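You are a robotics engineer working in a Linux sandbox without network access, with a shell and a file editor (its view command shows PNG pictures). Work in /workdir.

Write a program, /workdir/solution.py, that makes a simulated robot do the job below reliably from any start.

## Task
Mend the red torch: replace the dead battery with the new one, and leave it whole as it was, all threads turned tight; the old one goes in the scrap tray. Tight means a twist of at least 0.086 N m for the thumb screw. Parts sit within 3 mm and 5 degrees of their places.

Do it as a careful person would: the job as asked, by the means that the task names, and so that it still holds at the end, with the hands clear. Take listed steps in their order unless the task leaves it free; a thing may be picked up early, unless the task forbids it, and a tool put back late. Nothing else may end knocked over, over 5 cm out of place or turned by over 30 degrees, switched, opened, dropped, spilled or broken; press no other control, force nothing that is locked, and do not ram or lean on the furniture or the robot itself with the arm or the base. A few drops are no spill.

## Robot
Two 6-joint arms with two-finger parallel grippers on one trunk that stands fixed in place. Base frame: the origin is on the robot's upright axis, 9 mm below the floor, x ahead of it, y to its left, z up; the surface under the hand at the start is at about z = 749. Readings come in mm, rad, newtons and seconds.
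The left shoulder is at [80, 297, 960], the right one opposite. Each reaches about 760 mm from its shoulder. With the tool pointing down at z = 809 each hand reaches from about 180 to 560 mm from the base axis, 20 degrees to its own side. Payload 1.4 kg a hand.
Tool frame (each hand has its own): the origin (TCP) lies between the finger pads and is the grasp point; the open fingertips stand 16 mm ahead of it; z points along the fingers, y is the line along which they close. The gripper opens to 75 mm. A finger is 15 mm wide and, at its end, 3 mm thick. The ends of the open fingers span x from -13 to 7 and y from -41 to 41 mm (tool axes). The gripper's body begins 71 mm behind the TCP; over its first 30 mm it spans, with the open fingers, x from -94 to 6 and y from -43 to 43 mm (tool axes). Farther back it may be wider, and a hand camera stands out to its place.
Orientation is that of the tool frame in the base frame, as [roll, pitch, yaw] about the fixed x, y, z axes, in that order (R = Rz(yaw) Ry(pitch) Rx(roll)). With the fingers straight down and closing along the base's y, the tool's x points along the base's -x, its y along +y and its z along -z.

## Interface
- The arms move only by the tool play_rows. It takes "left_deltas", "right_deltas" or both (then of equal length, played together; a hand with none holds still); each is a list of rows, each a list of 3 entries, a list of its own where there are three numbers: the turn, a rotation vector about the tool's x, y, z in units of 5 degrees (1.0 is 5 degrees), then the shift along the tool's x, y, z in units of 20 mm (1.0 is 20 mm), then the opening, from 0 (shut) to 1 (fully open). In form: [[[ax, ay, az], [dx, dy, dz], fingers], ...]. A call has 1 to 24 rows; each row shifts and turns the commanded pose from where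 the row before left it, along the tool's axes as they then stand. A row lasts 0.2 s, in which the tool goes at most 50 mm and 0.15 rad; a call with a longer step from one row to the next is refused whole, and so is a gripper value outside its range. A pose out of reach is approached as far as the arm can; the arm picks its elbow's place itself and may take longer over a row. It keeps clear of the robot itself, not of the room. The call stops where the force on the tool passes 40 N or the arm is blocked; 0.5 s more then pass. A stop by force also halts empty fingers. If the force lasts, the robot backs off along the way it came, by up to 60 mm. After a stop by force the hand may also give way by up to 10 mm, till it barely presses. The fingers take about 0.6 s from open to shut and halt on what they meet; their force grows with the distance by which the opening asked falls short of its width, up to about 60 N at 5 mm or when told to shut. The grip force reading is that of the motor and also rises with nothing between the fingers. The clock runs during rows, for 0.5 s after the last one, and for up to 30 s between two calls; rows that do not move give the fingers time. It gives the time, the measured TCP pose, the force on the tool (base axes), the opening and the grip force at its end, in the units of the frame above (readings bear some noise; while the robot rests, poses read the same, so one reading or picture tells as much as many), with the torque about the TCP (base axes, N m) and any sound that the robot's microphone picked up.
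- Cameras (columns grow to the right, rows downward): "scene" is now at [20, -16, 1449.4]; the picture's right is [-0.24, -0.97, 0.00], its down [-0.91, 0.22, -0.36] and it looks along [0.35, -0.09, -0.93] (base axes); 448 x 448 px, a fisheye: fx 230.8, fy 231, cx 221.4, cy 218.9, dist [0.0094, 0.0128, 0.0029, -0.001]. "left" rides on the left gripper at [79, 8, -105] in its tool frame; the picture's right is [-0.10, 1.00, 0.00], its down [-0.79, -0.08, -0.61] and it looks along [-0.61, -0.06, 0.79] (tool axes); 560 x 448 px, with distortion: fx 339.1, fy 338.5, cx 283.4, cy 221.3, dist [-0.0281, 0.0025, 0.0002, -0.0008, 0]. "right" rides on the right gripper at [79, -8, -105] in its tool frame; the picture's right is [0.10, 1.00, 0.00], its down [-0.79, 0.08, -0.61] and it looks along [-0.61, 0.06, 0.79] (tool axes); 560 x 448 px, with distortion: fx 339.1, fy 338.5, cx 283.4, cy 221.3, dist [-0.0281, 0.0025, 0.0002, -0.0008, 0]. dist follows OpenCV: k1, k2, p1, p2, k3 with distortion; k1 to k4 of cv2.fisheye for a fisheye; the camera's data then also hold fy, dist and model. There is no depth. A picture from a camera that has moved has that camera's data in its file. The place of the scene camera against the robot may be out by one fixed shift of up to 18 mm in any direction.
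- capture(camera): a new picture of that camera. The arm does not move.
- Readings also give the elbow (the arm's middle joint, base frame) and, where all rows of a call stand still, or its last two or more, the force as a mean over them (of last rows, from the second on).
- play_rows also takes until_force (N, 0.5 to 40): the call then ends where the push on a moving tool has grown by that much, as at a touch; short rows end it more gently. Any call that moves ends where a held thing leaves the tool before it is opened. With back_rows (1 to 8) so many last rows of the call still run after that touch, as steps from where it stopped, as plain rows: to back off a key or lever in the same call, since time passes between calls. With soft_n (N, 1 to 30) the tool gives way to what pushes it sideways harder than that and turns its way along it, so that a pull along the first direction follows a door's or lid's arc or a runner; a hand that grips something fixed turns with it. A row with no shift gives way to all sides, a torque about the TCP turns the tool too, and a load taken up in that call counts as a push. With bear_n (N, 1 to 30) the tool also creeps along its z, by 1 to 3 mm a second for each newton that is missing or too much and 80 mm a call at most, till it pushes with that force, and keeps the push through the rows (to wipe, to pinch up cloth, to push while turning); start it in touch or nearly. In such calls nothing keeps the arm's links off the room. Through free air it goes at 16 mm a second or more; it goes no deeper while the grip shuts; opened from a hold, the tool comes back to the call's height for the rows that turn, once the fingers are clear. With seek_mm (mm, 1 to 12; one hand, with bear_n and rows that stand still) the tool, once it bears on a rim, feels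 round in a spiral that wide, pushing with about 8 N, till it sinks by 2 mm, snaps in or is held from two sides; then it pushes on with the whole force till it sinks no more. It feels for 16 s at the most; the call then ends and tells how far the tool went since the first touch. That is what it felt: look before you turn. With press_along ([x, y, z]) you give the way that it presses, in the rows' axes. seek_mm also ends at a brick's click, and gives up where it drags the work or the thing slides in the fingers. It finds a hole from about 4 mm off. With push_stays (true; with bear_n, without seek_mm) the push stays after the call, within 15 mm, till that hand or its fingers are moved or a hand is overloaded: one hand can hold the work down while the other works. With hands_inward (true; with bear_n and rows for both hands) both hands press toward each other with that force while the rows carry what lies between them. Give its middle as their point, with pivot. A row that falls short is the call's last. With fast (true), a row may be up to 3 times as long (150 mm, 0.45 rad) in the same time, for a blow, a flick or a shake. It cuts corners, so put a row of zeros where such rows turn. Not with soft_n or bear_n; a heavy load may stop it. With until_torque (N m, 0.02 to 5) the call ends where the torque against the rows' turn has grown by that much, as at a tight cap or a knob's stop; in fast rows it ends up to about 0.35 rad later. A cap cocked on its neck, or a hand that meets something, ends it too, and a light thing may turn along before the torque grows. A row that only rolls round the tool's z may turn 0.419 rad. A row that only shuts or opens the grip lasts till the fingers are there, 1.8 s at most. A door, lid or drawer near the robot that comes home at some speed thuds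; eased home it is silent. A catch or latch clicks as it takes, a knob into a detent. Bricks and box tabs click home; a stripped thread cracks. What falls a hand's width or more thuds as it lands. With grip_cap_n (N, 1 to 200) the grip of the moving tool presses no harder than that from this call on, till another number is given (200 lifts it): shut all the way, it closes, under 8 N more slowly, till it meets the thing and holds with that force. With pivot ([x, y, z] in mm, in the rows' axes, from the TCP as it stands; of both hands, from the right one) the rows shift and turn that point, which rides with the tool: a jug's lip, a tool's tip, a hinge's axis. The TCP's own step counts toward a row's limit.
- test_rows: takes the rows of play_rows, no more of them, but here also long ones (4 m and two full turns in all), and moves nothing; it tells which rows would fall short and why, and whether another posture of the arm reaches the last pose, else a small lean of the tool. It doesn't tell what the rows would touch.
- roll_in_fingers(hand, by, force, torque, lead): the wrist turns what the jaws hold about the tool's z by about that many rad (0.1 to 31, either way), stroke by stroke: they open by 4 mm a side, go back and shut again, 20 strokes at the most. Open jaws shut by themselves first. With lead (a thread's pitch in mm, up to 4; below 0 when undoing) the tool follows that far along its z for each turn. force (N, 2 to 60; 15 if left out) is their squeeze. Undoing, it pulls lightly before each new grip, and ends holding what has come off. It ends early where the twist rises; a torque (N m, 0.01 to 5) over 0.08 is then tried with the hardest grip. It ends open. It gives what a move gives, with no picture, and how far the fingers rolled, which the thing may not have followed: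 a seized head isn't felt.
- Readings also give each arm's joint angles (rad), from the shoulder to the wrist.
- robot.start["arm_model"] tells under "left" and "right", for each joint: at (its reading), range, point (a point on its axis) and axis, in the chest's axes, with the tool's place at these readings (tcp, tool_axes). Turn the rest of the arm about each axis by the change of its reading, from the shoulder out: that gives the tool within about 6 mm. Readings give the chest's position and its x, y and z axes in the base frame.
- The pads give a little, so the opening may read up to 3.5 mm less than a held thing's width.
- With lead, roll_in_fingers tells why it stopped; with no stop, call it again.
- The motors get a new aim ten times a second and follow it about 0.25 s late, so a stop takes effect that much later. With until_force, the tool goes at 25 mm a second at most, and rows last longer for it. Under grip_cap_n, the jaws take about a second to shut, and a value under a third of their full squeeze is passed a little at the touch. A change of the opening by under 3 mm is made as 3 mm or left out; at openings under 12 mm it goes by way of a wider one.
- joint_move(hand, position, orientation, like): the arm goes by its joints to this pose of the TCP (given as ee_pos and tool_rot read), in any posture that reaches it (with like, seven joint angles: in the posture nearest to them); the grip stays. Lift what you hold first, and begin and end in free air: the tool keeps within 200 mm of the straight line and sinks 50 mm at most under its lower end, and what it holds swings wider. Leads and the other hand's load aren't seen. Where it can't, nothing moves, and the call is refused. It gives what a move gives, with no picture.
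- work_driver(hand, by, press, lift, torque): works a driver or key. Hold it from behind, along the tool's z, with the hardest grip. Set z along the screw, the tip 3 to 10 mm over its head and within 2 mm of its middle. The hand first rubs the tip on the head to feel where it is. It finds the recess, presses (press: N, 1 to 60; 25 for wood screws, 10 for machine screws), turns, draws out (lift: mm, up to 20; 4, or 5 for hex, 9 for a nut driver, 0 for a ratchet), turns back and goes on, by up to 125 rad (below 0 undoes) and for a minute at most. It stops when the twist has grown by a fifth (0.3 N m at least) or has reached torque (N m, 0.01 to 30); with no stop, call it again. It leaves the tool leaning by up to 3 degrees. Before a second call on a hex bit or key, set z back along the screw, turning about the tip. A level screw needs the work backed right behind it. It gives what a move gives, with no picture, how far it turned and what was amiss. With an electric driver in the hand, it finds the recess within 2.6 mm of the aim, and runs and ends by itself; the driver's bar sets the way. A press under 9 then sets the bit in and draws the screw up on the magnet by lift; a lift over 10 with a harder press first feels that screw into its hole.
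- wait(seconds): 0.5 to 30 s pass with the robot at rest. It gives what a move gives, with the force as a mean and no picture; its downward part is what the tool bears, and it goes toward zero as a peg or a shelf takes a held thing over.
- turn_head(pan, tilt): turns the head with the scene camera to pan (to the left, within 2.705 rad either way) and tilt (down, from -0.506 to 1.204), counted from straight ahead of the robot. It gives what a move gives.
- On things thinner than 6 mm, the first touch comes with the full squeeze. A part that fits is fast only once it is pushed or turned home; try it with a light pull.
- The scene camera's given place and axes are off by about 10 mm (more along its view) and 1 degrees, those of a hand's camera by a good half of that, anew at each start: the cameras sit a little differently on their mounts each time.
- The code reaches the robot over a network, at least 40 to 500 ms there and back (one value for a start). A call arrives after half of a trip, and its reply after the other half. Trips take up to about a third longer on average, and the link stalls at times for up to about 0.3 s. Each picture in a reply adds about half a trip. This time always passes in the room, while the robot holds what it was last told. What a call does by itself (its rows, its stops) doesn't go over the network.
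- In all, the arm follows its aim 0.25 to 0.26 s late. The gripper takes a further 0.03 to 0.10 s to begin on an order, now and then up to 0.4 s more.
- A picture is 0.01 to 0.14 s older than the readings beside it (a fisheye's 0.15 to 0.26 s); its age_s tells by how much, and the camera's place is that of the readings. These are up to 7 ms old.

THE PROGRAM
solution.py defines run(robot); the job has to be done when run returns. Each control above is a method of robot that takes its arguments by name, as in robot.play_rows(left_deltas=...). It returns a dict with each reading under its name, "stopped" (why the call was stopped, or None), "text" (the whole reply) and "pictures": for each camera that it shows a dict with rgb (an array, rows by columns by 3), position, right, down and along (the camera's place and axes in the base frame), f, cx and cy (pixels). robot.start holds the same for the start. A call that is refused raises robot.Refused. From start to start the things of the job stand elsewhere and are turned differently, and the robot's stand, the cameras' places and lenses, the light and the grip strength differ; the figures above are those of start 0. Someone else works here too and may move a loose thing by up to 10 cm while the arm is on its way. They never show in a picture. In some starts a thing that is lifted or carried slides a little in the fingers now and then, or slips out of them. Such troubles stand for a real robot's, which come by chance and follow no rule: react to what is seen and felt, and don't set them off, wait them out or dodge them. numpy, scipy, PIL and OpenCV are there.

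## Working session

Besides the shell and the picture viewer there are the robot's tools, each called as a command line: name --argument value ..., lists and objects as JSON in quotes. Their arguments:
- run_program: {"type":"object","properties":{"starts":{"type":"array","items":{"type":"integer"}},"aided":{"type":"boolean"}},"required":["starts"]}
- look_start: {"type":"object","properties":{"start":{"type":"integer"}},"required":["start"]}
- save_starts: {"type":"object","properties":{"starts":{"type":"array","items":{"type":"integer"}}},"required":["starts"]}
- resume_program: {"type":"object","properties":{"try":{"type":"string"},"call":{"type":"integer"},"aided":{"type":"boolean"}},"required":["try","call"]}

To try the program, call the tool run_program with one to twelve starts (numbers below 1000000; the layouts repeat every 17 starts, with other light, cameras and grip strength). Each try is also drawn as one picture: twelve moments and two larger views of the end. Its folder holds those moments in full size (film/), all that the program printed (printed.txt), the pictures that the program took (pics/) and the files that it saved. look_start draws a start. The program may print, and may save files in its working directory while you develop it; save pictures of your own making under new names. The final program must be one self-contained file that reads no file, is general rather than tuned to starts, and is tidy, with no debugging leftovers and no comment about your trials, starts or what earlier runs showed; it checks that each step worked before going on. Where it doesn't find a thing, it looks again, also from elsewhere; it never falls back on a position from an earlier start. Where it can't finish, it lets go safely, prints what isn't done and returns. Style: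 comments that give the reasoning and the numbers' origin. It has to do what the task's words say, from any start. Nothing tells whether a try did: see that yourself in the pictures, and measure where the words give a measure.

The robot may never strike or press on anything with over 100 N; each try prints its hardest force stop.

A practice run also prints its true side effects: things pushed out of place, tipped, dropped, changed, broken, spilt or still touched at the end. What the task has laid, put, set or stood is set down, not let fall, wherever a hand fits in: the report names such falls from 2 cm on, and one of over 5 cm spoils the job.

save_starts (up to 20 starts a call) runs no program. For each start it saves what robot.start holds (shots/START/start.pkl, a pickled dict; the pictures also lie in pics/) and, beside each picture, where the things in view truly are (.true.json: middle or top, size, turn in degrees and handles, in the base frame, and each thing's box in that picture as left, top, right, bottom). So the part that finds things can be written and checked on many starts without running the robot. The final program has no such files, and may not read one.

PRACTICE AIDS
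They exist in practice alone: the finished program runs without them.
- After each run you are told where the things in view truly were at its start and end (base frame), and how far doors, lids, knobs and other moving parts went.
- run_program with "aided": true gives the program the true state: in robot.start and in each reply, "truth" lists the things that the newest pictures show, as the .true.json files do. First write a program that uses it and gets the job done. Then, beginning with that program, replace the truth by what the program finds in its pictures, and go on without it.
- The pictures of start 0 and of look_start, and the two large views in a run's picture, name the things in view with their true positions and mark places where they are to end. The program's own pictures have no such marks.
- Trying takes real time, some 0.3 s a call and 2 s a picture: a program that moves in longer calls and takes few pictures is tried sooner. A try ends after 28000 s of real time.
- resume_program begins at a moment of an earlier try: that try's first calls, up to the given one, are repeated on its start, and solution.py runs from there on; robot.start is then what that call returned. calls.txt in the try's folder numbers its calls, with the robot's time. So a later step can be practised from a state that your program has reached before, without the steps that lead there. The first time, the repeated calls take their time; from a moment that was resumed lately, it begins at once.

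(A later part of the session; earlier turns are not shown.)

View /tmp/a.png

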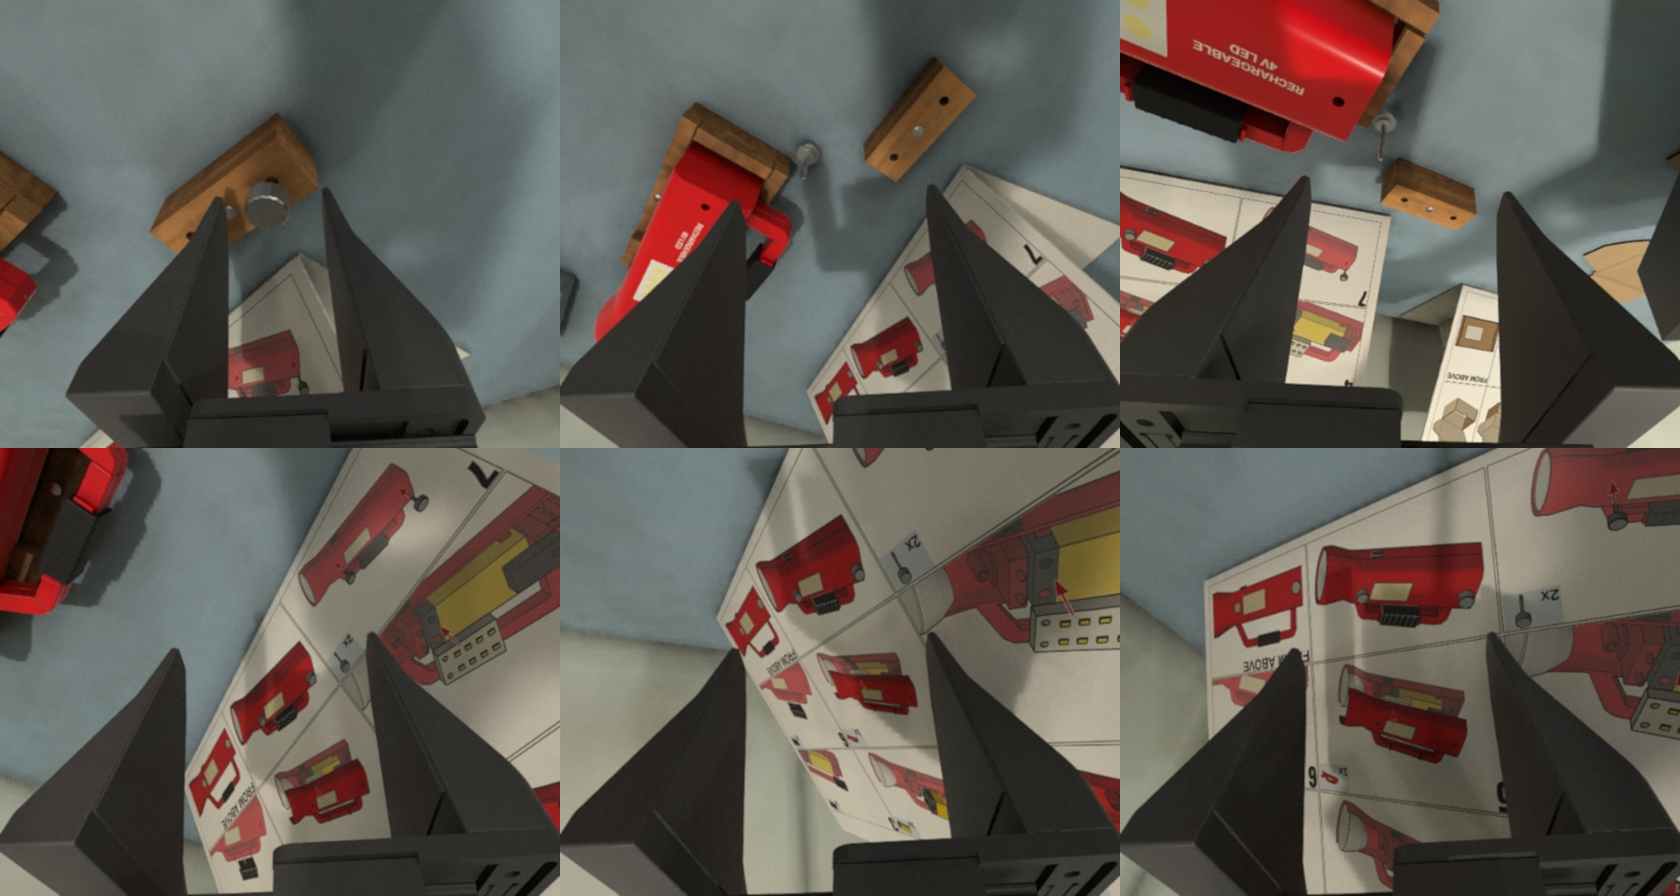

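```bash
cd /workdir && cat src/88_recovery.py src/90_job.py
```

```text
# ---------------------------------------------------------------------------------------------
# When something has gone wrong
# ---------------------------------------------------------------------------------------------

def carrier(name):
    return "cover" if name in (*SCREWS, "clip") else "body"


def empty_hand(arm):
    """Leaves a held part where it is if that is its seat, or else sets it down at a safe place."""
    rig, belief, name = arm.rig, arm.belief, arm.held
    if name == "body":
        let_go(arm, "cradle", spread(2, 2))
    elif norm(off_seat(belief, name)[:3]) < 8:
        let_go(arm, carrier(name), spread(1, 1))
    elif name in SCREWS:
        Knob(rig, name).insert("block", BLOCK_TOP)
    else:
        belief.load[arm.hand] = PARTS[name].weight
        arm.press(raised(arm.pose, 15), 0 * UP)
        watch(arm)
        set_down(arm, place_nearby(arm))


def set_right(rig, name):
    """Gets a fallen part to lie flat on the bench, a quarter turn at a time."""
    for _ in range(5):
        if lies_flat(rig.belief.pose(name)) or name == "dead battery" and in_tray(rig.belief, name):
            return
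        rig.lost.add(name)  # if no hand can take it as it seems to lie, the next try looks at it anew
        move = fetch(rig, name)
        rig.lost.remove(name)
        set_down(move.arm, move.goal)
        dev_true(name.split()[0])  #DEV
    raise Trouble(f"the {name} doesn't lie flat")


def reseat_torch(rig, within):
    """Puts the torch back in its cradle if it has slid forward by more than 'within'."""
    belief, arm, part = rig.belief, rig.left, PARTS["body"]
    waist = (part.grip[0], 0, part.grip[1])
    for _ in range(3):
        slid = belief.pose("body")[0, 3]
        dev_say("slid", slid)  #DEV
        if slid < within:
            return
        go(arm, raised(over(arm, waist), 60), FULL_OPENING)
        see(arm)
        arm.settle(raised(over(arm, waist), 40), 2)
        T = over(arm, waist)
        arm.settle(T, 1.5)
        grasp = inv(belief.pose("body")) @ T
        take_hold(Move(arm, grasp, grasp, None, part, FULL_OPENING), "body")
        fitting, lift = Fitting(arm, "cradle", shift(0, 0, SPLIT)), 16 if slid > 20 else 4
        for T in (raised(T, lift), fitting.tool(lift, 3), fitting.tool(2, 3)):
            arm.press(T, 0 * UP)
        arm.press(fitting.tool(2), np.array([-3.0, 0, 0]))
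        arm.press(fitting.tool(-4), np.array([-2.0, 0, 0]))
        let_go(arm, "cradle", spread(2, 2))
        see(arm, True)
        jolted(belief)
    raise Trouble("the torch doesn't go back into its cradle")


def free_hands(rig):
    """Sets down what the hands hold, notes what they have lost, and lifts them off the work."""
    belief = rig.belief
    for arm in rig.arms:
        if arm.held and holding(arm):
            empty_hand(arm)
        elif arm.held:
            rig.lost.add(arm.held)
            belief.attach(arm.held, "cradle", LYING)
            arm.held, belief.load[arm.hand] = None, 0.0
        if "body" in belief.shape and arm.pose[2, 3] < 130:
            arm.grip(max(arm.jaws, min(arm.opening + 8, FULL_OPENING)))
            arm.move(raised(arm.pose, 50))
        arm.relax()


def recover(rig):
    """Gets to a state from which a step can begin anew: the hands empty, the torch in its cradle,
    and each loose part found and the right way up."""
    belief = rig.belief
    free_hands(rig)
    for name in sorted(rig.lost):
        if name == "body":
            see(rig.left, True)
        else:
            find(rig, name, PARTS[name].shape, belief.pose(name), True)
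            if norm(off_seat(belief, name)) < 8:  # it has dropped in, and may stick there
                belief.attach(name, carrier(name), spread(1, 1))
        dev_true(name.split()[0], "body")  #DEV
        rig.lost.remove(name)
    if "body" in belief.shape:
        # A torch that has to be put back first is rid of all that has fallen onto it.
        slid = belief.pose("body")[0, 3] > 8
        for name in PARTS:
            loose = name != "body" and belief.parent.get(name) == "cradle"
            if loose and (slid or as_it_lies(name, belief.pose(name))[2]):
                set_right(rig, name)
        reseat_torch(rig, 8)
# ---------------------------------------------------------------------------------------------
# The job
# ---------------------------------------------------------------------------------------------

def prepare(rig):
    belief = rig.belief
    if "body" not in belief.shape:
        find_torch(rig)
    survey(rig)
    if belief.sigma("block", "cradle")[:2].max() > 1:  # no picture has shown its edges
        find(rig, "block", BLOCK, belief.pose("block"))
    # Both are sought first on the lens's side of the cradle; the block takes up the other side.
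    for name, shape, around in (("tray", TRAY, shift(190, -60, 0)), ("new battery", BATTERY, shift(170, 60, 0))):
        if name not in belief.shape:
            find(rig, name, shape, around)


STEPS = [
    ("find the torch, the tray and the new battery", prepare),
    *((f"take the {name} out", remove_screw, name) for name in SCREWS),
    ("lift the cover off", put_aside, "cover", unseat_cover),
    ("take the side lamp out", put_aside, "lamp", unseat_lamp),
    ("take the battery's keeper off", put_aside, "keeper", unseat_keeper),
    ("put the dead battery in the scrap tray", scrap, "dead battery"),
    ("fit the new battery", fit_battery, "new battery"),
    ("snap the keeper on", fit_keeper, "keeper"),
    ("put the side lamp back", lay_in, "lamp", unseat_lamp, PEG),
    ("put the cover back", lay_in, "cover", unseat_cover, 13),
    ("snap the handle's clip on", fit_clip, "clip"),
    *((f"put the {name} back", fit_screw, name) for name in SCREWS),
    *((f"tighten the {name}", tighten_screw, name) for name in SCREWS),
    ("leave the torch in its cradle as it lay", reseat_torch, 1.5),
]


def withdraw(rig):
    free_hands(rig)
    if "body" in rig.belief.shape:
        for arm in rig.arms:
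            rest(arm)


def attempt(rig, what, step, *arguments, remedy=recover):
    """Tries a step up to eight times. A fit that breaks down on a poor picture counts as a failed try."""
    for tries in range(8):
        try:
            if tries:
                remedy(rig)
            step(rig, *arguments)
            return True
        except (Trouble, ValueError, cv2.error) as trouble:
            print(f"Trying to {what}: {trouble}.")
            dev_trouble(trouble, tries)  #DEV
    return False


def work(rig, steps):
    """Does the steps in their order. Returns those that are left undone."""
    for k, step in enumerate(steps):
        if not attempt(rig, *step):
            return [what for what, *_ in steps[k:]]
        dev_step(step[0])  #DEV
    return []


def run(robot):
    rig = Rig(robot)
    undone = work(rig, STEPS)
    if not attempt(rig, "take the hands away", withdraw, remedy=free_hands):
        undone.append("take the hands away")
    print(f"Not done: {'; '.join(undone)}." if undone else "The torch is mended.")
```

```bash
cd /workdir && cat src/55_seeing.py
```

```text
# ---------------------------------------------------------------------------------------------
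# Finding the things and keeping track of them
# ---------------------------------------------------------------------------------------------

LYING = spread([1, 1, 0.3], [0.3, 0.3, 1])  # how well a thing just set down on the bench is known
SEATED = spread(0.05, 0.05)


class Bench:
    """Which points round the cradle have been seen to be bare bench, and where leaflets stand on it."""

    def __init__(self):
        self.grid = np.stack(np.meshgrid(np.arange(-440, 301, 10.0), np.arange(-300, 401, 10.0), [0.0]), -1)[:, :, 0]
        self.votes = np.zeros(self.grid.shape[:2])
        self.leaflets = []
        self.kept = []  # outlines that are kept free for setting the batteries down on their way

    def note(self, belief, picture):
        view, cradle = belief.pose(picture.camera), belief.value["cradle"]
        # The robot's chest overhangs the bench. What it hides is taken to be like what lies right before it.
        hidden = np.maximum(CHEST_X + 35 - apply(cradle, self.grid)[..., :1], 0)
        X = apply(inv(view), self.grid + hidden * cradle[0, :3])
        pixels = picture.project(X)
        seen = picture.shows(pixels) & (X[..., 2] > 20)
        seen[seen] = np.isinf(cast(belief.scene(view), unit(X[seen]))[0])
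        # Most of what lies near the cradle is bench. Shadows change its brightness but not its hue.
        near = seen & (norm(self.grid) < 220)
        if near.sum() > 100:
            colour = np.log(picture.sample(pixels) + 5)
            colour -= np.median(colour[near], axis=0)
            alike = (np.ptp(colour, axis=-1) < 0.14) & (np.abs(colour.mean(-1)) < 0.7)
            self.votes += seen * np.where(alike, 1, -1)

    def cells(self, points):
        cell = np.clip(np.rint((points - self.grid[0, 0])[..., :2] / 10) + 1, 0, np.array(self.votes.shape[::-1]) + 1)
        return cell[..., 1].astype(int), cell[..., 0].astype(int)

    def rule_out(self, T):
        """Keeps a place from being chosen again."""
        self.votes[norm((self.grid - T[:3, 3])[..., :2]) < 25] = 0

    def find_leaflets(self):
        """A leaflet shows as a long straight edge behind the torch, with bare bench before it and
        beside its corners. The bench has room for two."""
        poses = np.array([shift(x, y) @ turn("z", yaw) for x in range(-620, 261, 10) for y in range(90, 330, 6)
                          for yaw in range(-24, 25, 3)])
        marks = np.array(list(itertools.product(range(-245, 246, 10), range(-25, 46, 10), [0])))
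        signs = np.where((np.abs(marks[:, 0]) < 210) & (marks[:, 1] > 0), -1, 1)
        votes = np.pad(np.clip(self.votes, -2, 2) / 2, 1)
        scores = np.concatenate([votes[self.cells(apply(some, marks))] @ signs for some in np.array_split(poses, 50)])
        self.leaflets = []
        while scores.max() > 60 and len(self.leaflets) < 2:  # a corner alone scores about 80, a whole edge 300
            self.leaflets.append(poses[scores.argmax()])
            scores[np.abs(poses - self.leaflets[-1])[:, 0, 3] < 420] = 0

    def from_leaflets(self, points):
        """A lower bound on each point's distance from the nearest leaflet."""
        gaps = np.full(points.shape[:-1], np.inf)
        for T in self.leaflets:
            gaps = np.minimum(gaps, (apply(inv(T), points) @ LEAFLET.planes[:, :3].T + LEAFLET.planes[:, 3]).max(-1))
        return gaps

    def clearance(self, points, taken):
        """The distance from each point to the nearest that is taken or isn't known to be bare."""
        bare = np.pad(cv2.medianBlur(np.uint8(self.votes > 0), 3), 1)  # a lone point is a speck in a picture
        bare[self.cells(taken)] = 0
        return 10 * cv2.distanceTransform(bare, cv2.DIST_L2, 5)[self.cells(points)]

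    def cluttered(self, points):
        """Whether each point has been seen to be over something that has no model, or off the bench."""
        return np.pad(self.votes, 1)[self.cells(points)] < -1


def add(belief, name, shape, T, sigma, parent="cradle"):
    belief.put(name, T, sigma, parent)
    belief.shape[name] = shape


def see(arm, knocked=False):
    """Takes a picture and fits the torch and what is fixed to the bench to it."""
    belief, picture = arm.belief, arm.look()
    if knocked:
        guesses = [belief.pose("body")] + [shift(x, 0, SPLIT) for x in range(0, 90, 14)]
        belief.refit(picture, "body", guesses, spread([5, 2, 1], [2, 1, 2]))
    names = ["cradle", "block", "body"]
    names += [name for name in ("cover", "clip", *SCREWS) if belief.rides_on(name, ["body"])]
    if belief.fit(picture, names) < 0.45:
        # In a posture unlike those seen so far the arm may be further off than the filter expects.
        before = belief.cov.copy()
        belief.loosen(arm.hand, spread(6, 1))
        if belief.fit(picture, names, 0.55) < 0.55:
            belief.cov = before
    return picture


def jolted(belief):
    """The torch lies loose in its cradle: a touch can slide it along, or roll it a little."""
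    x, doubt = belief.pose("body")[0, 3], spread([2, 1, 0.1], [0.8, 0.1, 0.6])
    if x < 20:  # its tail is between the cradle's cheeks
        belief.put("body", shift(x, 0, SPLIT), doubt, "cradle")
    else:
        belief.loosen("body", doubt)


def rest_pose(arm):
    """The arm drawn in and swung away from the other one, as far as the wall allows."""
    yaws = yaw_of(arm.base) + SIDE[arm.hand] * np.arange(25, -31, -5)
    poses = np.array([shift(*arm.shoulder[:2], 240) @ turn("z", yaw) @ shift(275) @ pointing(0, 15) for yaw in yaws])
    return poses[np.minimum(arm.room(poses), 8).argmax()]


def rest(arm):
    if norm((arm.pose - rest_pose(arm))[:3, 3]) > 40:
        arm.travel(rest_pose(arm), None if arm.held else FULL_OPENING)


def go(arm, T, jaws=None):
    """Travels with the other arm out of the way."""
    rest(arm.rig.other(arm))
    arm.travel(T, jaws)


def add_torch(belief):
    add(belief, "body", BODY, shift(0, 0, SPLIT), spread([1, 1, 0.1], [0.5, 0.1, 0.5]))
    for name in ("cover", "lamp", "keeper", "dead battery"):
        add(belief, name, PARTS[name].shape, PARTS[name].seat, SEATED, "body")
    add(belief, "clip", CLIP, CLIP_SEAT, spread(0.3, 0.3), "cover")
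    for name, T in SCREWS.items():
        add(belief, name, SCREW, T, spread(0.2, 0.1), "cover")
    # The block for the screws belongs to the same fixture as the cradle. The pictures have to bear this out.
    add(belief, "block", BLOCK, shift(-209.5, 95, 0), spread([2, 2, 0.2], [0.1, 0.1, 1]))


def find_torch(rig):
    """Finds the torch in the hand cameras, turning the hands to either side if need be."""
    belief = rig.belief
    pictures = [arm.look() for arm in rig.arms]
    for arm, picture in zip(rig.arms, pictures):
        # The fingers in a picture tell how the camera sits on its mount.
        belief.fit(picture, [arm.hand], shapes=[gripper(arm.hand, arm.opening, True)])

    def views():
        yield from pictures[::-1]
        for swing, arm in itertools.product((35, -70, 35), rig.arms):
            arm.move(arm.pose @ turn("z", swing))
            yield arm.look()

    for picture in views():
        view = belief.pose(picture.camera)
        plane = inv(view) @ shift(0, 0, 740)  # the bench is within about 10 mm of that height
        score, seen = ranked(detect(picture, plane, WHOLE_TORCH, ((200, 750), (-450, 500)), belief.scene(view),
                                    spread([6, 6, 10], [2, 2, 3]), 3))[0]
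        if score > 0.68:  # by chance, up to half of a model's edges find some edge in a picture
            T = view @ seen
            add(belief, "cradle", CRADLE, shift(*T[:3, 3]) @ turn("z", yaw_of(T)), spread(40, [0.05, 0.05, 10]), None)
            if belief.fit(picture, ["cradle"], shapes=[WHOLE_TORCH], near=[seen]) > 0.6:
                return add_torch(belief)
            del belief.shape["cradle"]
            belief.put("cradle", np.eye(4), spread(0, 0))
    raise Trouble("the torch is nowhere in sight")


def survey(rig):
    """Looks at the torch from several sides with each hand, which calibrates the arms."""
    belief = rig.belief
    for arm in rig.arms:
        rig.bench.note(belief, see(arm))
    for arm in rig.arms[::-1]:
        for point, distance, swing in (((-60, -90, 0), 360, -40), ((-90, -60, 0), 340, 35), ((-20, 0, 50), 210, 0)):
            go(arm, arm.view(np.array(point), distance, swing=swing))
            rig.bench.note(belief, see(arm))
        if belief.sigma("body", arm.hand)[:3].max() > 1.5:
            raise Trouble(f"the {arm.hand} camera can't make out the torch")
        rig.bench.find_leaflets()


def standing(shape, T):
    """The turn T, shifted so that the shape is centred on the origin and touches z = 0."""
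    X = np.vstack([solid.points for solid in placed(shape, T) if solid.outline])
    return shift(*-(X.min(0) + np.ptp(X, axis=0) * [0.5, 0.5, 0])) @ T


def label_side(picture, seen):
    """The new battery has the same outline upside down. Returns the turn, none or a half, that
    puts its red terminal where the picture has it, or None if its faces are seen edge on."""
    def evidence(twin):
        T = seen @ twin
        terminal = apply(T, TERMINAL)
        facing = ramp(-unit(terminal) @ T[:3, 2], 0.1, 0.4)
        column, row = np.clip(picture.project(terminal), 4, picture.size - 5).round().astype(int)
        return facing * (min(picture.fits[RED, row - 2:row + 3, column - 2:column + 3].max(), 0.6) - 0.3)

    worse, better = sorted((np.eye(4), shift(0, 0, 28.5) @ turn("x", 180)), key=evidence)
    return better if evidence(better) - evidence(worse) > 0.15 else None


def spot(rig, picture, name, shape, around, fallen=False):
    """Searches a picture for a thing near the pose 'around'. One that has fallen may lie on any
    face or lean, on the bench, in the torch or on top of it."""
    belief = rig.belief
    view = belief.pose(picture.camera)
    others = belief.scene(view, [other for other in belief.shape if belief.rides_on(other, [name])])
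    region, core = around[:2, 3:] + (160 if fallen else 250) * BOTH, [shape.solids[0].points.mean(0)]

    def plausible(score, T):
        """A thing rests on something, nothing sinks into the bench, the fixture or a battery, and what
        lay flat seldom tips. Of two ways round that look alike, the one that it had is likelier."""
        gap = min(shape.gap(apply(inv(T) @ P, other.skin)) for other, P in others)
        height = apply(view @ T, shape.points)[:, 2].min()
        score *= ramp(min(gap, height), 60, 6) * ramp(min(gap if "battery" in name else 0, height), -35, -5)
        score *= ramp(min(other.gap(apply(inv(P) @ T, core)) for other, P in others if other in (CRADLE, BLOCK)), 0, 4)
        score *= 0.87 if lies_flat(around) and not lies_flat(view @ T) else 1
        return score + 0.03 * (inv(around) @ view @ T)[0, 0], T

    def search(postures, heights, doubt, count):
        return ranked(plausible(score, T @ P) for P in postures for height in heights
                      for score, T in detect(picture, inv(view) @ shift(0, 0, height), Shape(placed(shape, P)),
                                             region, others, doubt, count))

    faces = [np.eye(4)] + [standing(shape, turn(*how)) for how in (("x", 90), ("y", 90), ("y", -90)) if fallen]
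    score, seen = search(faces, [0], spread([4, 4, 2], [1, 1, 5]), 6)[0]
    dev_spot(name, [(score, view @ seen)])  #DEV
    face = max(faces, key=lambda P: P[2, :3] @ (view @ seen)[2, :3])
    foot = view @ seen @ inv(face)
    T, doubt = shift(*foot[:2, 3]) @ turn("z", yaw_of(foot)) @ face, LYING * [8, 8, 1, 1, 1, 4]
    if fallen and score < 0.85:
        leans = [(0, roll) for roll in range(-60, 91, 30)] + list(itertools.product((-20, 20), (0, 90)))
        postures = [standing(shape, turn("y", pitch) @ turn("x", roll)) for pitch, roll in leans]
        matches = search(postures, (0, 22, 44), spread([4, 4, 8], 7), 3)  # the bench, the bay's floor, the rim
        # A box at the wrong roll has much the same outline, so the best are tried at other rolls too.
        middle, seat = shift(*shape.skin.mean(0)), belief.pose("body", picture.camera) @ PARTS[name].seat
        guesses = [T @ middle @ turn("x", roll) @ inv(middle) for _, T in matches[:6] for roll in range(-60, 91, 30)]
        guesses += [seat @ shift(x, 0, z) for x in (-8, 0, 8) for z in (0, 6, 14)]
        best = ranked(plausible(*try_pose(picture, shape, T, spread(5, 6), others)) for T in guesses)[0]
        dev_spot(name, [(best[0], view @ best[1])])  #DEV
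        if best[0] > max(score + 0.05, 0.8):
            (score, seen), T, doubt = best, view @ best[1], spread(8, 5)
    twin = label_side(picture, seen) if shape is BATTERY and fallen else np.eye(4)
    if shape is KEEPER and T[:3, 0] @ around[:3, 0] < 0:  # its two ends look the same
        twin = turn("z", 180)
    # The more poses are tried, the better a wrong one fits. A corner alone fits either way round,
    # and many a dark gap looks somewhat like the keeper.
    cut_off = not picture.shows(picture.project(apply(seen, shape.points))).all()
    if score < (0.78 if cut_off or shape is KEEPER else 0.68 if fallen else 0.6) or twin is None:
        return False
    add(belief, name, shape, T @ twin, SEATED)
    belief.loosen(name, doubt, inv(face @ twin))
    explained = norm(rig.bench.grid - T[:3, 3]) < norm(shape.points).max() + 25
    rig.bench.votes[explained] = np.maximum(rig.bench.votes[explained], 0)
    return belief.fit(picture, [name], near=[seen @ twin]) > 0.5


def find(rig, name, shape, around, fallen=False):
    """Looks for a thing with both hands, first at 'around' from several sides, then all over the bench."""
    here = around[:3, 3] * [1, 1, 0]
    elsewhere = [np.array([x, y, 0.0]) for x in (-220, 0, 200) for y in (-130, 110)]
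    elsewhere.sort(key=lambda point: norm(point - here))
    for point, swing in [(here, swing) for swing in (0, 35, -35)] + [(point, 0) for point in elsewhere]:
        for arm in sorted(rig.arms, key=lambda a: norm(a.shoulder - point)):
            T = arm.view(point, 280 if fallen else 320, swing=swing)
            if not arm.held and arm.room(T) > 0:
                go(arm, T, FULL_OPENING)
                if spot(rig, see(arm, fallen), name, shape, shift(*(point - here)) @ around, fallen):
                    return
    raise Trouble(f"the {name} is nowhere in sight")
```

```bash
cd /workdir && cat src/70_handling.py; grep -n -i "screw\|SOCKET\|PADS\b\|^TIP\|BLOCK" src/2*.py | cut -c1-190
```

```text
# ---------------------------------------------------------------------------------------------
# Taking parts up and setting them down
# ---------------------------------------------------------------------------------------------

PADS = shift(-1, 0, TIP - 4)  # where the pads bear on a part, in the tool frame


def lies_flat(T):
    """Whether a part at the pose T lies upright on the bench itself."""
    return lean_of(T) < 9 and T[2, 3] < 8


def off_seat(belief, name):
    return to_vector(inv(PARTS[name].seat) @ belief.pose(name, "body"))


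def unmoved(arm, name):
    """Looks whether a loose thing still is where it was, unless that is hidden from here. If it
    isn't, it is searched for."""
    rig, belief, shape = arm.rig, arm.belief, arm.belief.shape[name]
    before, picture = belief.pose(name), see(arm)
    view = belief.pose(picture.camera)
    X = apply(inv(view) @ before, shape.skin)
    shown = picture.shows(picture.project(X)) & (cast(belief.scene(view, [name]), unit(X))[0] > norm(X))
    if belief.rides_on(name, ["body"]) or name in PARTS and shown.mean() < 0.45:
        return True
    belief.loosen(name, LYING)
    fallen = not lies_flat(before)
    enough = (0.75 if fallen else 0.55) * 0.7 ** rig.false_alarms.count(name)
    seen = belief.fit(picture, [name], enough) >= enough or spot(rig, picture, name, shape, before, fallen)
    if not seen:
        find(rig, name, shape, before, name in PARTS)
    stayed = norm(to_vector(inv(before) @ belief.pose(name))) < 8
    if stayed and not seen:  # it shows poorly from here, so less is asked of the next look
        rig.false_alarms.append(name)
    return seen and stayed


def drag(name, arm, T, step):
    """Drags a loose part with the fingertips, which grip its top better than the bench does its foot."""
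    belief, push = arm.belief, 3 + 2 * PARTS[name].weight
    dev_say("drag", arm.hand, step[:2, 3], to_vector(T))  #DEV
    go(arm, raised(T, 35), 0)
    if unmoved(arm, name):
        arm.settle(raised(T, 6), 1)
        arm.press(T, -push * UP)
        arm.press(step @ T, push * (0.3 * unit(step[:3, 3]) - UP))
        arm.press(raised(step @ T, 10), 0 * UP, 12)
        belief.put(name, step @ belief.pose(name), 4 * LYING, "cradle")
        arm.move(raised(step @ T, 50))
        unmoved(arm, name)
        dev_true(name.split()[0])  #DEV


def plan_or_drag(rig, name, goals, care):
    """Plans a part's way. One that has got under the torch's handle or head, or to where the jaws
    don't get round it, is first dragged clear."""
    belief = rig.belief

    def plan_after(step):
        X = apply(inv(belief.pose("body")) @ step, belief.skin(name, "cradle"))
        with contextlib.suppress(Trouble):
            if min(BODY.gap(X + height * UP) for height in range(0, 41, 5)) > 4:
                return plan(rig, name, goals, care, moved=step)
        return []

    for _ in range(4):
        moves = plan_after(shift()) if lies_flat(belief.pose(name)) else plan(rig, name, goals, care)
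        if moves:
            return moves
        ways = list(itertools.islice(drags(rig, name), 12))
        if not ways:
            break
        drag(name, *next((way for way in ways if plan_after(way[2])), ways[0]))
    raise Trouble(f"no hand can take the {name} from where it lies to where it has to go")


def reach_for(rig, name, goals=None, care=1):
    """Plans a part's way and brings the open jaws round it. Returns the moves."""
    belief = rig.belief
    for _ in range(6):
        moves = plan_or_drag(rig, name, goals, care)
        arm, reach, _, _, part, jaws = moves[0]
        above = part.shape.points[:, 2].max() - part.grip[1] + 6
        go(arm, raised(belief.pose(name) @ reach, above + 28), jaws)
        if unmoved(arm, name):
            arm.move(raised(belief.pose(name) @ reach, above))
            if unmoved(arm, name):
                arm.settle(raised(belief.pose(name) @ reach, above), 2)
                arm.settle(belief.pose(name) @ reach, 1)
                return moves
    raise Trouble(f"the {name} doesn't stay where it is seen")


def holding(arm):
    """Whether the opening suits the held part's width, within the 3 mm that the pads give."""
    return abs(arm.opening - arm.held_width) < 3


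def take_hold(move, name, squeeze=None):
    """Shuts the jaws, which centre the part between them and turn it square."""
    arm, belief, part = move.arm, move.arm.belief, move.part
    arm.grip(0, squeeze or part.squeeze)
    for _ in range(2):
        if 0.4 < arm.opening - part.width < 10:  # friction holds it askew
            arm.grip(min(arm.opening + 6, FULL_OPENING))
            arm.grip(0)
    if abs(arm.opening - part.width) > 3:
        arm.grip(move.jaws)
        if belief.parent[name] == "cradle":
            arm.rig.lost.add(name)
        raise Trouble(f"the jaws didn't get hold of the {name}")
    kept = from_vector(to_vector(belief.pose(name, arm.hand) @ move.reach) * [1, 0, 1, 0, 1, 0])
    belief.put(name, kept @ inv(move.grasp), SEATED, arm.hand)
    belief.loosen(name, spread([1, 0.15, 0.8], [0.25, 0.6, 0.3]), move.grasp @ PADS)
    arm.held, arm.held_width, belief.load[arm.hand] = name, part.width, part.weight
    arm.rig.false_alarms.clear()


def watch(arm):
    """Looks at the torch and at how the held part sits in the fingers, where it may have slid."""
    belief, name = arm.belief, arm.held
    if not holding(arm):
        raise Trouble(f"the {name} has slipped out")
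    # Right over the body, the cover hides all of it but a glossy sliver, which would mislead a fit.
    hidden = name == "cover" and norm(belief.pose(name, "body")[:2, 3]) < 20
    picture = arm.look() if hidden else see(arm)
    pads, slide = inv(belief.value[name]) @ PADS, spread([1, 0, 1], [0, 1.5, 0])
    belief.loosen(name, 0.4 * slide, pads)
    enough = 0.7 if PARTS[name].weight > 1 else 0.4  # a heavy part swings far once it slides
    share = belief.fit(picture, [name], enough)
    if share < enough:
        guesses = [PADS @ turn("y", angle) @ inv(pads) for angle in range(-30, 31, 10)]
        if not belief.refit(picture, name, guesses, spread([3, 0.5, 3], [2, 4.5, 2]), pads, max(share + 0.12, 0.55)):
            belief.fit(picture, [name])


def open_jaws(arm, onto, sigma):
    """Opens the jaws with no strain left in the arm, so that the hand doesn't jump."""
    belief, name = arm.belief, arm.held
    belief.load[arm.hand] = 0.0
    arm.press(arm.pose, 0 * UP, 12)
    belief.attach(name, onto, sigma)
    arm.held = None
    arm.grip(min(arm.opening + RELEASE, FULL_OPENING))


def let_go(arm, onto, sigma):
    open_jaws(arm, onto, sigma)
    if abs(arm.pose[2, 1]) > 0.3:  # the part leans on the lower finger, which eases it down
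        arm.move(arm.pose @ shift(0, 0, -20), 3)
    arm.move(raised(arm.pose, 45))


def hand_gap(arm, place):
    """The room that the hand has with the held part at a place, the way the part now sits in the fingers."""
    T = place @ inv(arm.belief.value[arm.held])
    return Space(arm.rig, [arm.hand]).gap(apply(T, hand_points(arm.hand, round(arm.opening))))


def place_nearby(arm):
    """A free place on the bench where the hand can leave what it holds."""
    belief, name = arm.belief, arm.held
    places, cost = free_places(arm.rig, name, [])
    places = places @ as_it_lies(name, belief.pose(name))[1]
    tools = places @ inv(belief.value[name])
    cost += norm((tools - arm.pose)[:, :3, 3]) / 100 + 10 * ramp(arm.room(tools), 8, -20)
    cost += [10 * ramp(hand_gap(arm, place), 12, -4) for place in places]
    return places[cost.argmin()]


def lower(arm, goal, onto=None):
    """Carries the held part to a place on the bench, or in a thing, which may get moved meanwhile."""
    belief, name = arm.belief, arm.held
    place = inv(belief.pose(onto or "cradle")) @ goal
    for _ in range(4):
        if not onto and hand_gap(arm, place) < 0:  # the part has slid since the place was chosen
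            place = place_nearby(arm)
        go(arm, raised(belief.pose(onto or "cradle") @ place, 36 if onto else 20) @ inv(belief.value[name]))
        watch(arm)
        if unmoved(arm, onto) if onto else hand_gap(arm, place) >= 0:
            break
    T = belief.pose(onto or "cradle") @ place @ inv(belief.value[name])
    if arm.room(T) < -25:
        raise Trouble(f"the place for the {name} is out of reach")
    arm.move(raised(T, 8), 15)
    belief.load[arm.hand] = 0.0
    arm.press(raised(T, -2), -1.0 * UP)
    if apply(arm.pose - T, arm.point)[2] > 7:
        arm.rig.bench.rule_out(belief.pose(name))
        raise Trouble(f"something is in the way under the {name}")


def set_down(arm, goal, onto=None):
    name = arm.held
    lower(arm, goal, onto)
    let_go(arm, "cradle", LYING + spread(1, [1, 3, 1]))
    unmoved(arm, name)


def fetch(rig, name, goals=None, care=1, unseat=take_hold):
    """Takes a part up, by way of other places if need be, so that it can go to one of the goals.
    Returns that last move. 'unseat' takes it out of the torch."""
    for _ in range(6):
        move, *more = reach_for(rig, name, goals, care)
        (unseat if rig.belief.parent[name] == "body" else take_hold)(move, name)
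        if not more:
            return move
        set_down(move.arm, move.goal)
    raise Trouble(f"the {name} doesn't get to where it has to go")


class Fitting:
    """The held part on its way into a seat, which is given in the frame of another thing."""

    def __init__(self, arm, frame, seat):
        self.arm, self.belief, self.name, self.frame, self.seat = arm, arm.belief, arm.held, frame, seat

    def tool(self, height, x=0.0, y=0.0):
        """The tool's pose with the part that far from its seat."""
        return self.belief.pose(self.frame) @ shift(x, y, height) @ self.seat @ inv(self.belief.value[self.name])

    @property
    def offset(self):
        return (self.belief.pose(self.name, self.frame) - self.seat)[:3, 3]

    @property
    def height(self):
        return self.offset[2]

    def sink(self, height, within, twist=0):
        """Lowers the part to a height. The arm lands within about a millimetre; if the part
        catches on the way, it is rubbed lightly across the spot till it drops in."""
        self.arm.press(self.tool(height), 0 * UP, 3)
        caught = self.height
        dev_say("down", caught)  #DEV
        if caught > height + within:
            star = [r * turn("z", a + twist)[:2, 0] for a in (0, 60, 120) for r in (1, 2, 1, 0, -1, -2, -1, 0)]
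            self.arm.drive([(self.tool(caught, *2.5 * p), -1.1 * UP, None) for p in star])
            self.arm.press(self.tool(height), 0 * UP)
            dev_say("rubbed", self.height)  #DEV
        return self.height < height + within

    def enter(self, rim):
        """Brings the part over its seat and down past the height 'rim', where it can catch."""
        arm = self.arm
        go(arm, self.tool(rim + 22))
        watch(arm)
        for attempt in range(5):
            arm.settle(self.tool(rim + 5), 0.8)
            watch(arm)
            arm.settle(self.tool(rim + 3), 0.6)
            dev_say("hover", inv(self.seat) @ self.belief.pose(self.name, self.frame))  #DEV
            if self.height > rim + 9:
                raise Trouble(f"something is in the way of the {self.name}")
            if norm(self.offset[:2]) > 6:  # farther than the rubbing reaches
                continue
            # The first step is short, so that a part that catches isn't turned in the fingers.
            if all(self.sink(max(rim - depth, 1.5), 3.2, 25 * attempt) for depth in (5, 9)):
                return
            jolted(self.belief)
        raise Trouble(f"the {self.name} doesn't go in")


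def drawn_out(arm):
    """How far the held part is over its seat. A part that sticks brings the torch up with it,
    which then hangs on the hand with about 4 N."""
    belief, part = arm.belief, PARTS[arm.held]
    belief.loosen("body", spread([2, 1, 4], [3, 3, 0.5]))
    see(arm)
    height = Fitting(arm, "body", part.seat).height
    dev_say("out", height, belief.pose("body"))  #DEV
    jolted(belief)
    return height if arm.push[2] < 2.8 + part.weight else 0
src/25_models.py:89:COVER_TOP, BLOCK_TOP = 27.7, 29.5
src/25_models.py:91:SCREWS = {"front screw": shift(40, 0, -4.7), "rear screw": shift(-102, 0, -4.7)}  # their tips when tight
src/25_models.py:92:SOCKETS = {"front screw": shift(25, 0, 3), "rear screw": shift(-25, 0, 3)}  # and when they stand in the block
src/25_models.py:94:              + [hole(*T[:2, 3], 2.5, COVER_TOP) for T in SCREWS.values()]
src/25_models.py:109:BLOCK = Shape([box(40 * BOTH, 15 * BOTH, (0, BLOCK_TOP), WOOD, 1, 1)]
src/25_models.py:110:              + [hole(*T[:2, 3], 2.8, BLOCK_TOP) for T in SOCKETS.values()])
src/25_models.py:111:SCREW = Shape([post(0, 0, 8.85, (44.9, 45), METAL), post(0, 0, 8.85, (36, 44.9), MIRROR, 0.7),
src/25_models.py:131:                                                           *((SCREW, T) for T in SCREWS.values()))
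src/25_models.py:156:    **{name: Part(SCREW, T, 17, 0.1, 25, (0, 37), (-195, 0)) for name, T in SCREWS.items()},
```

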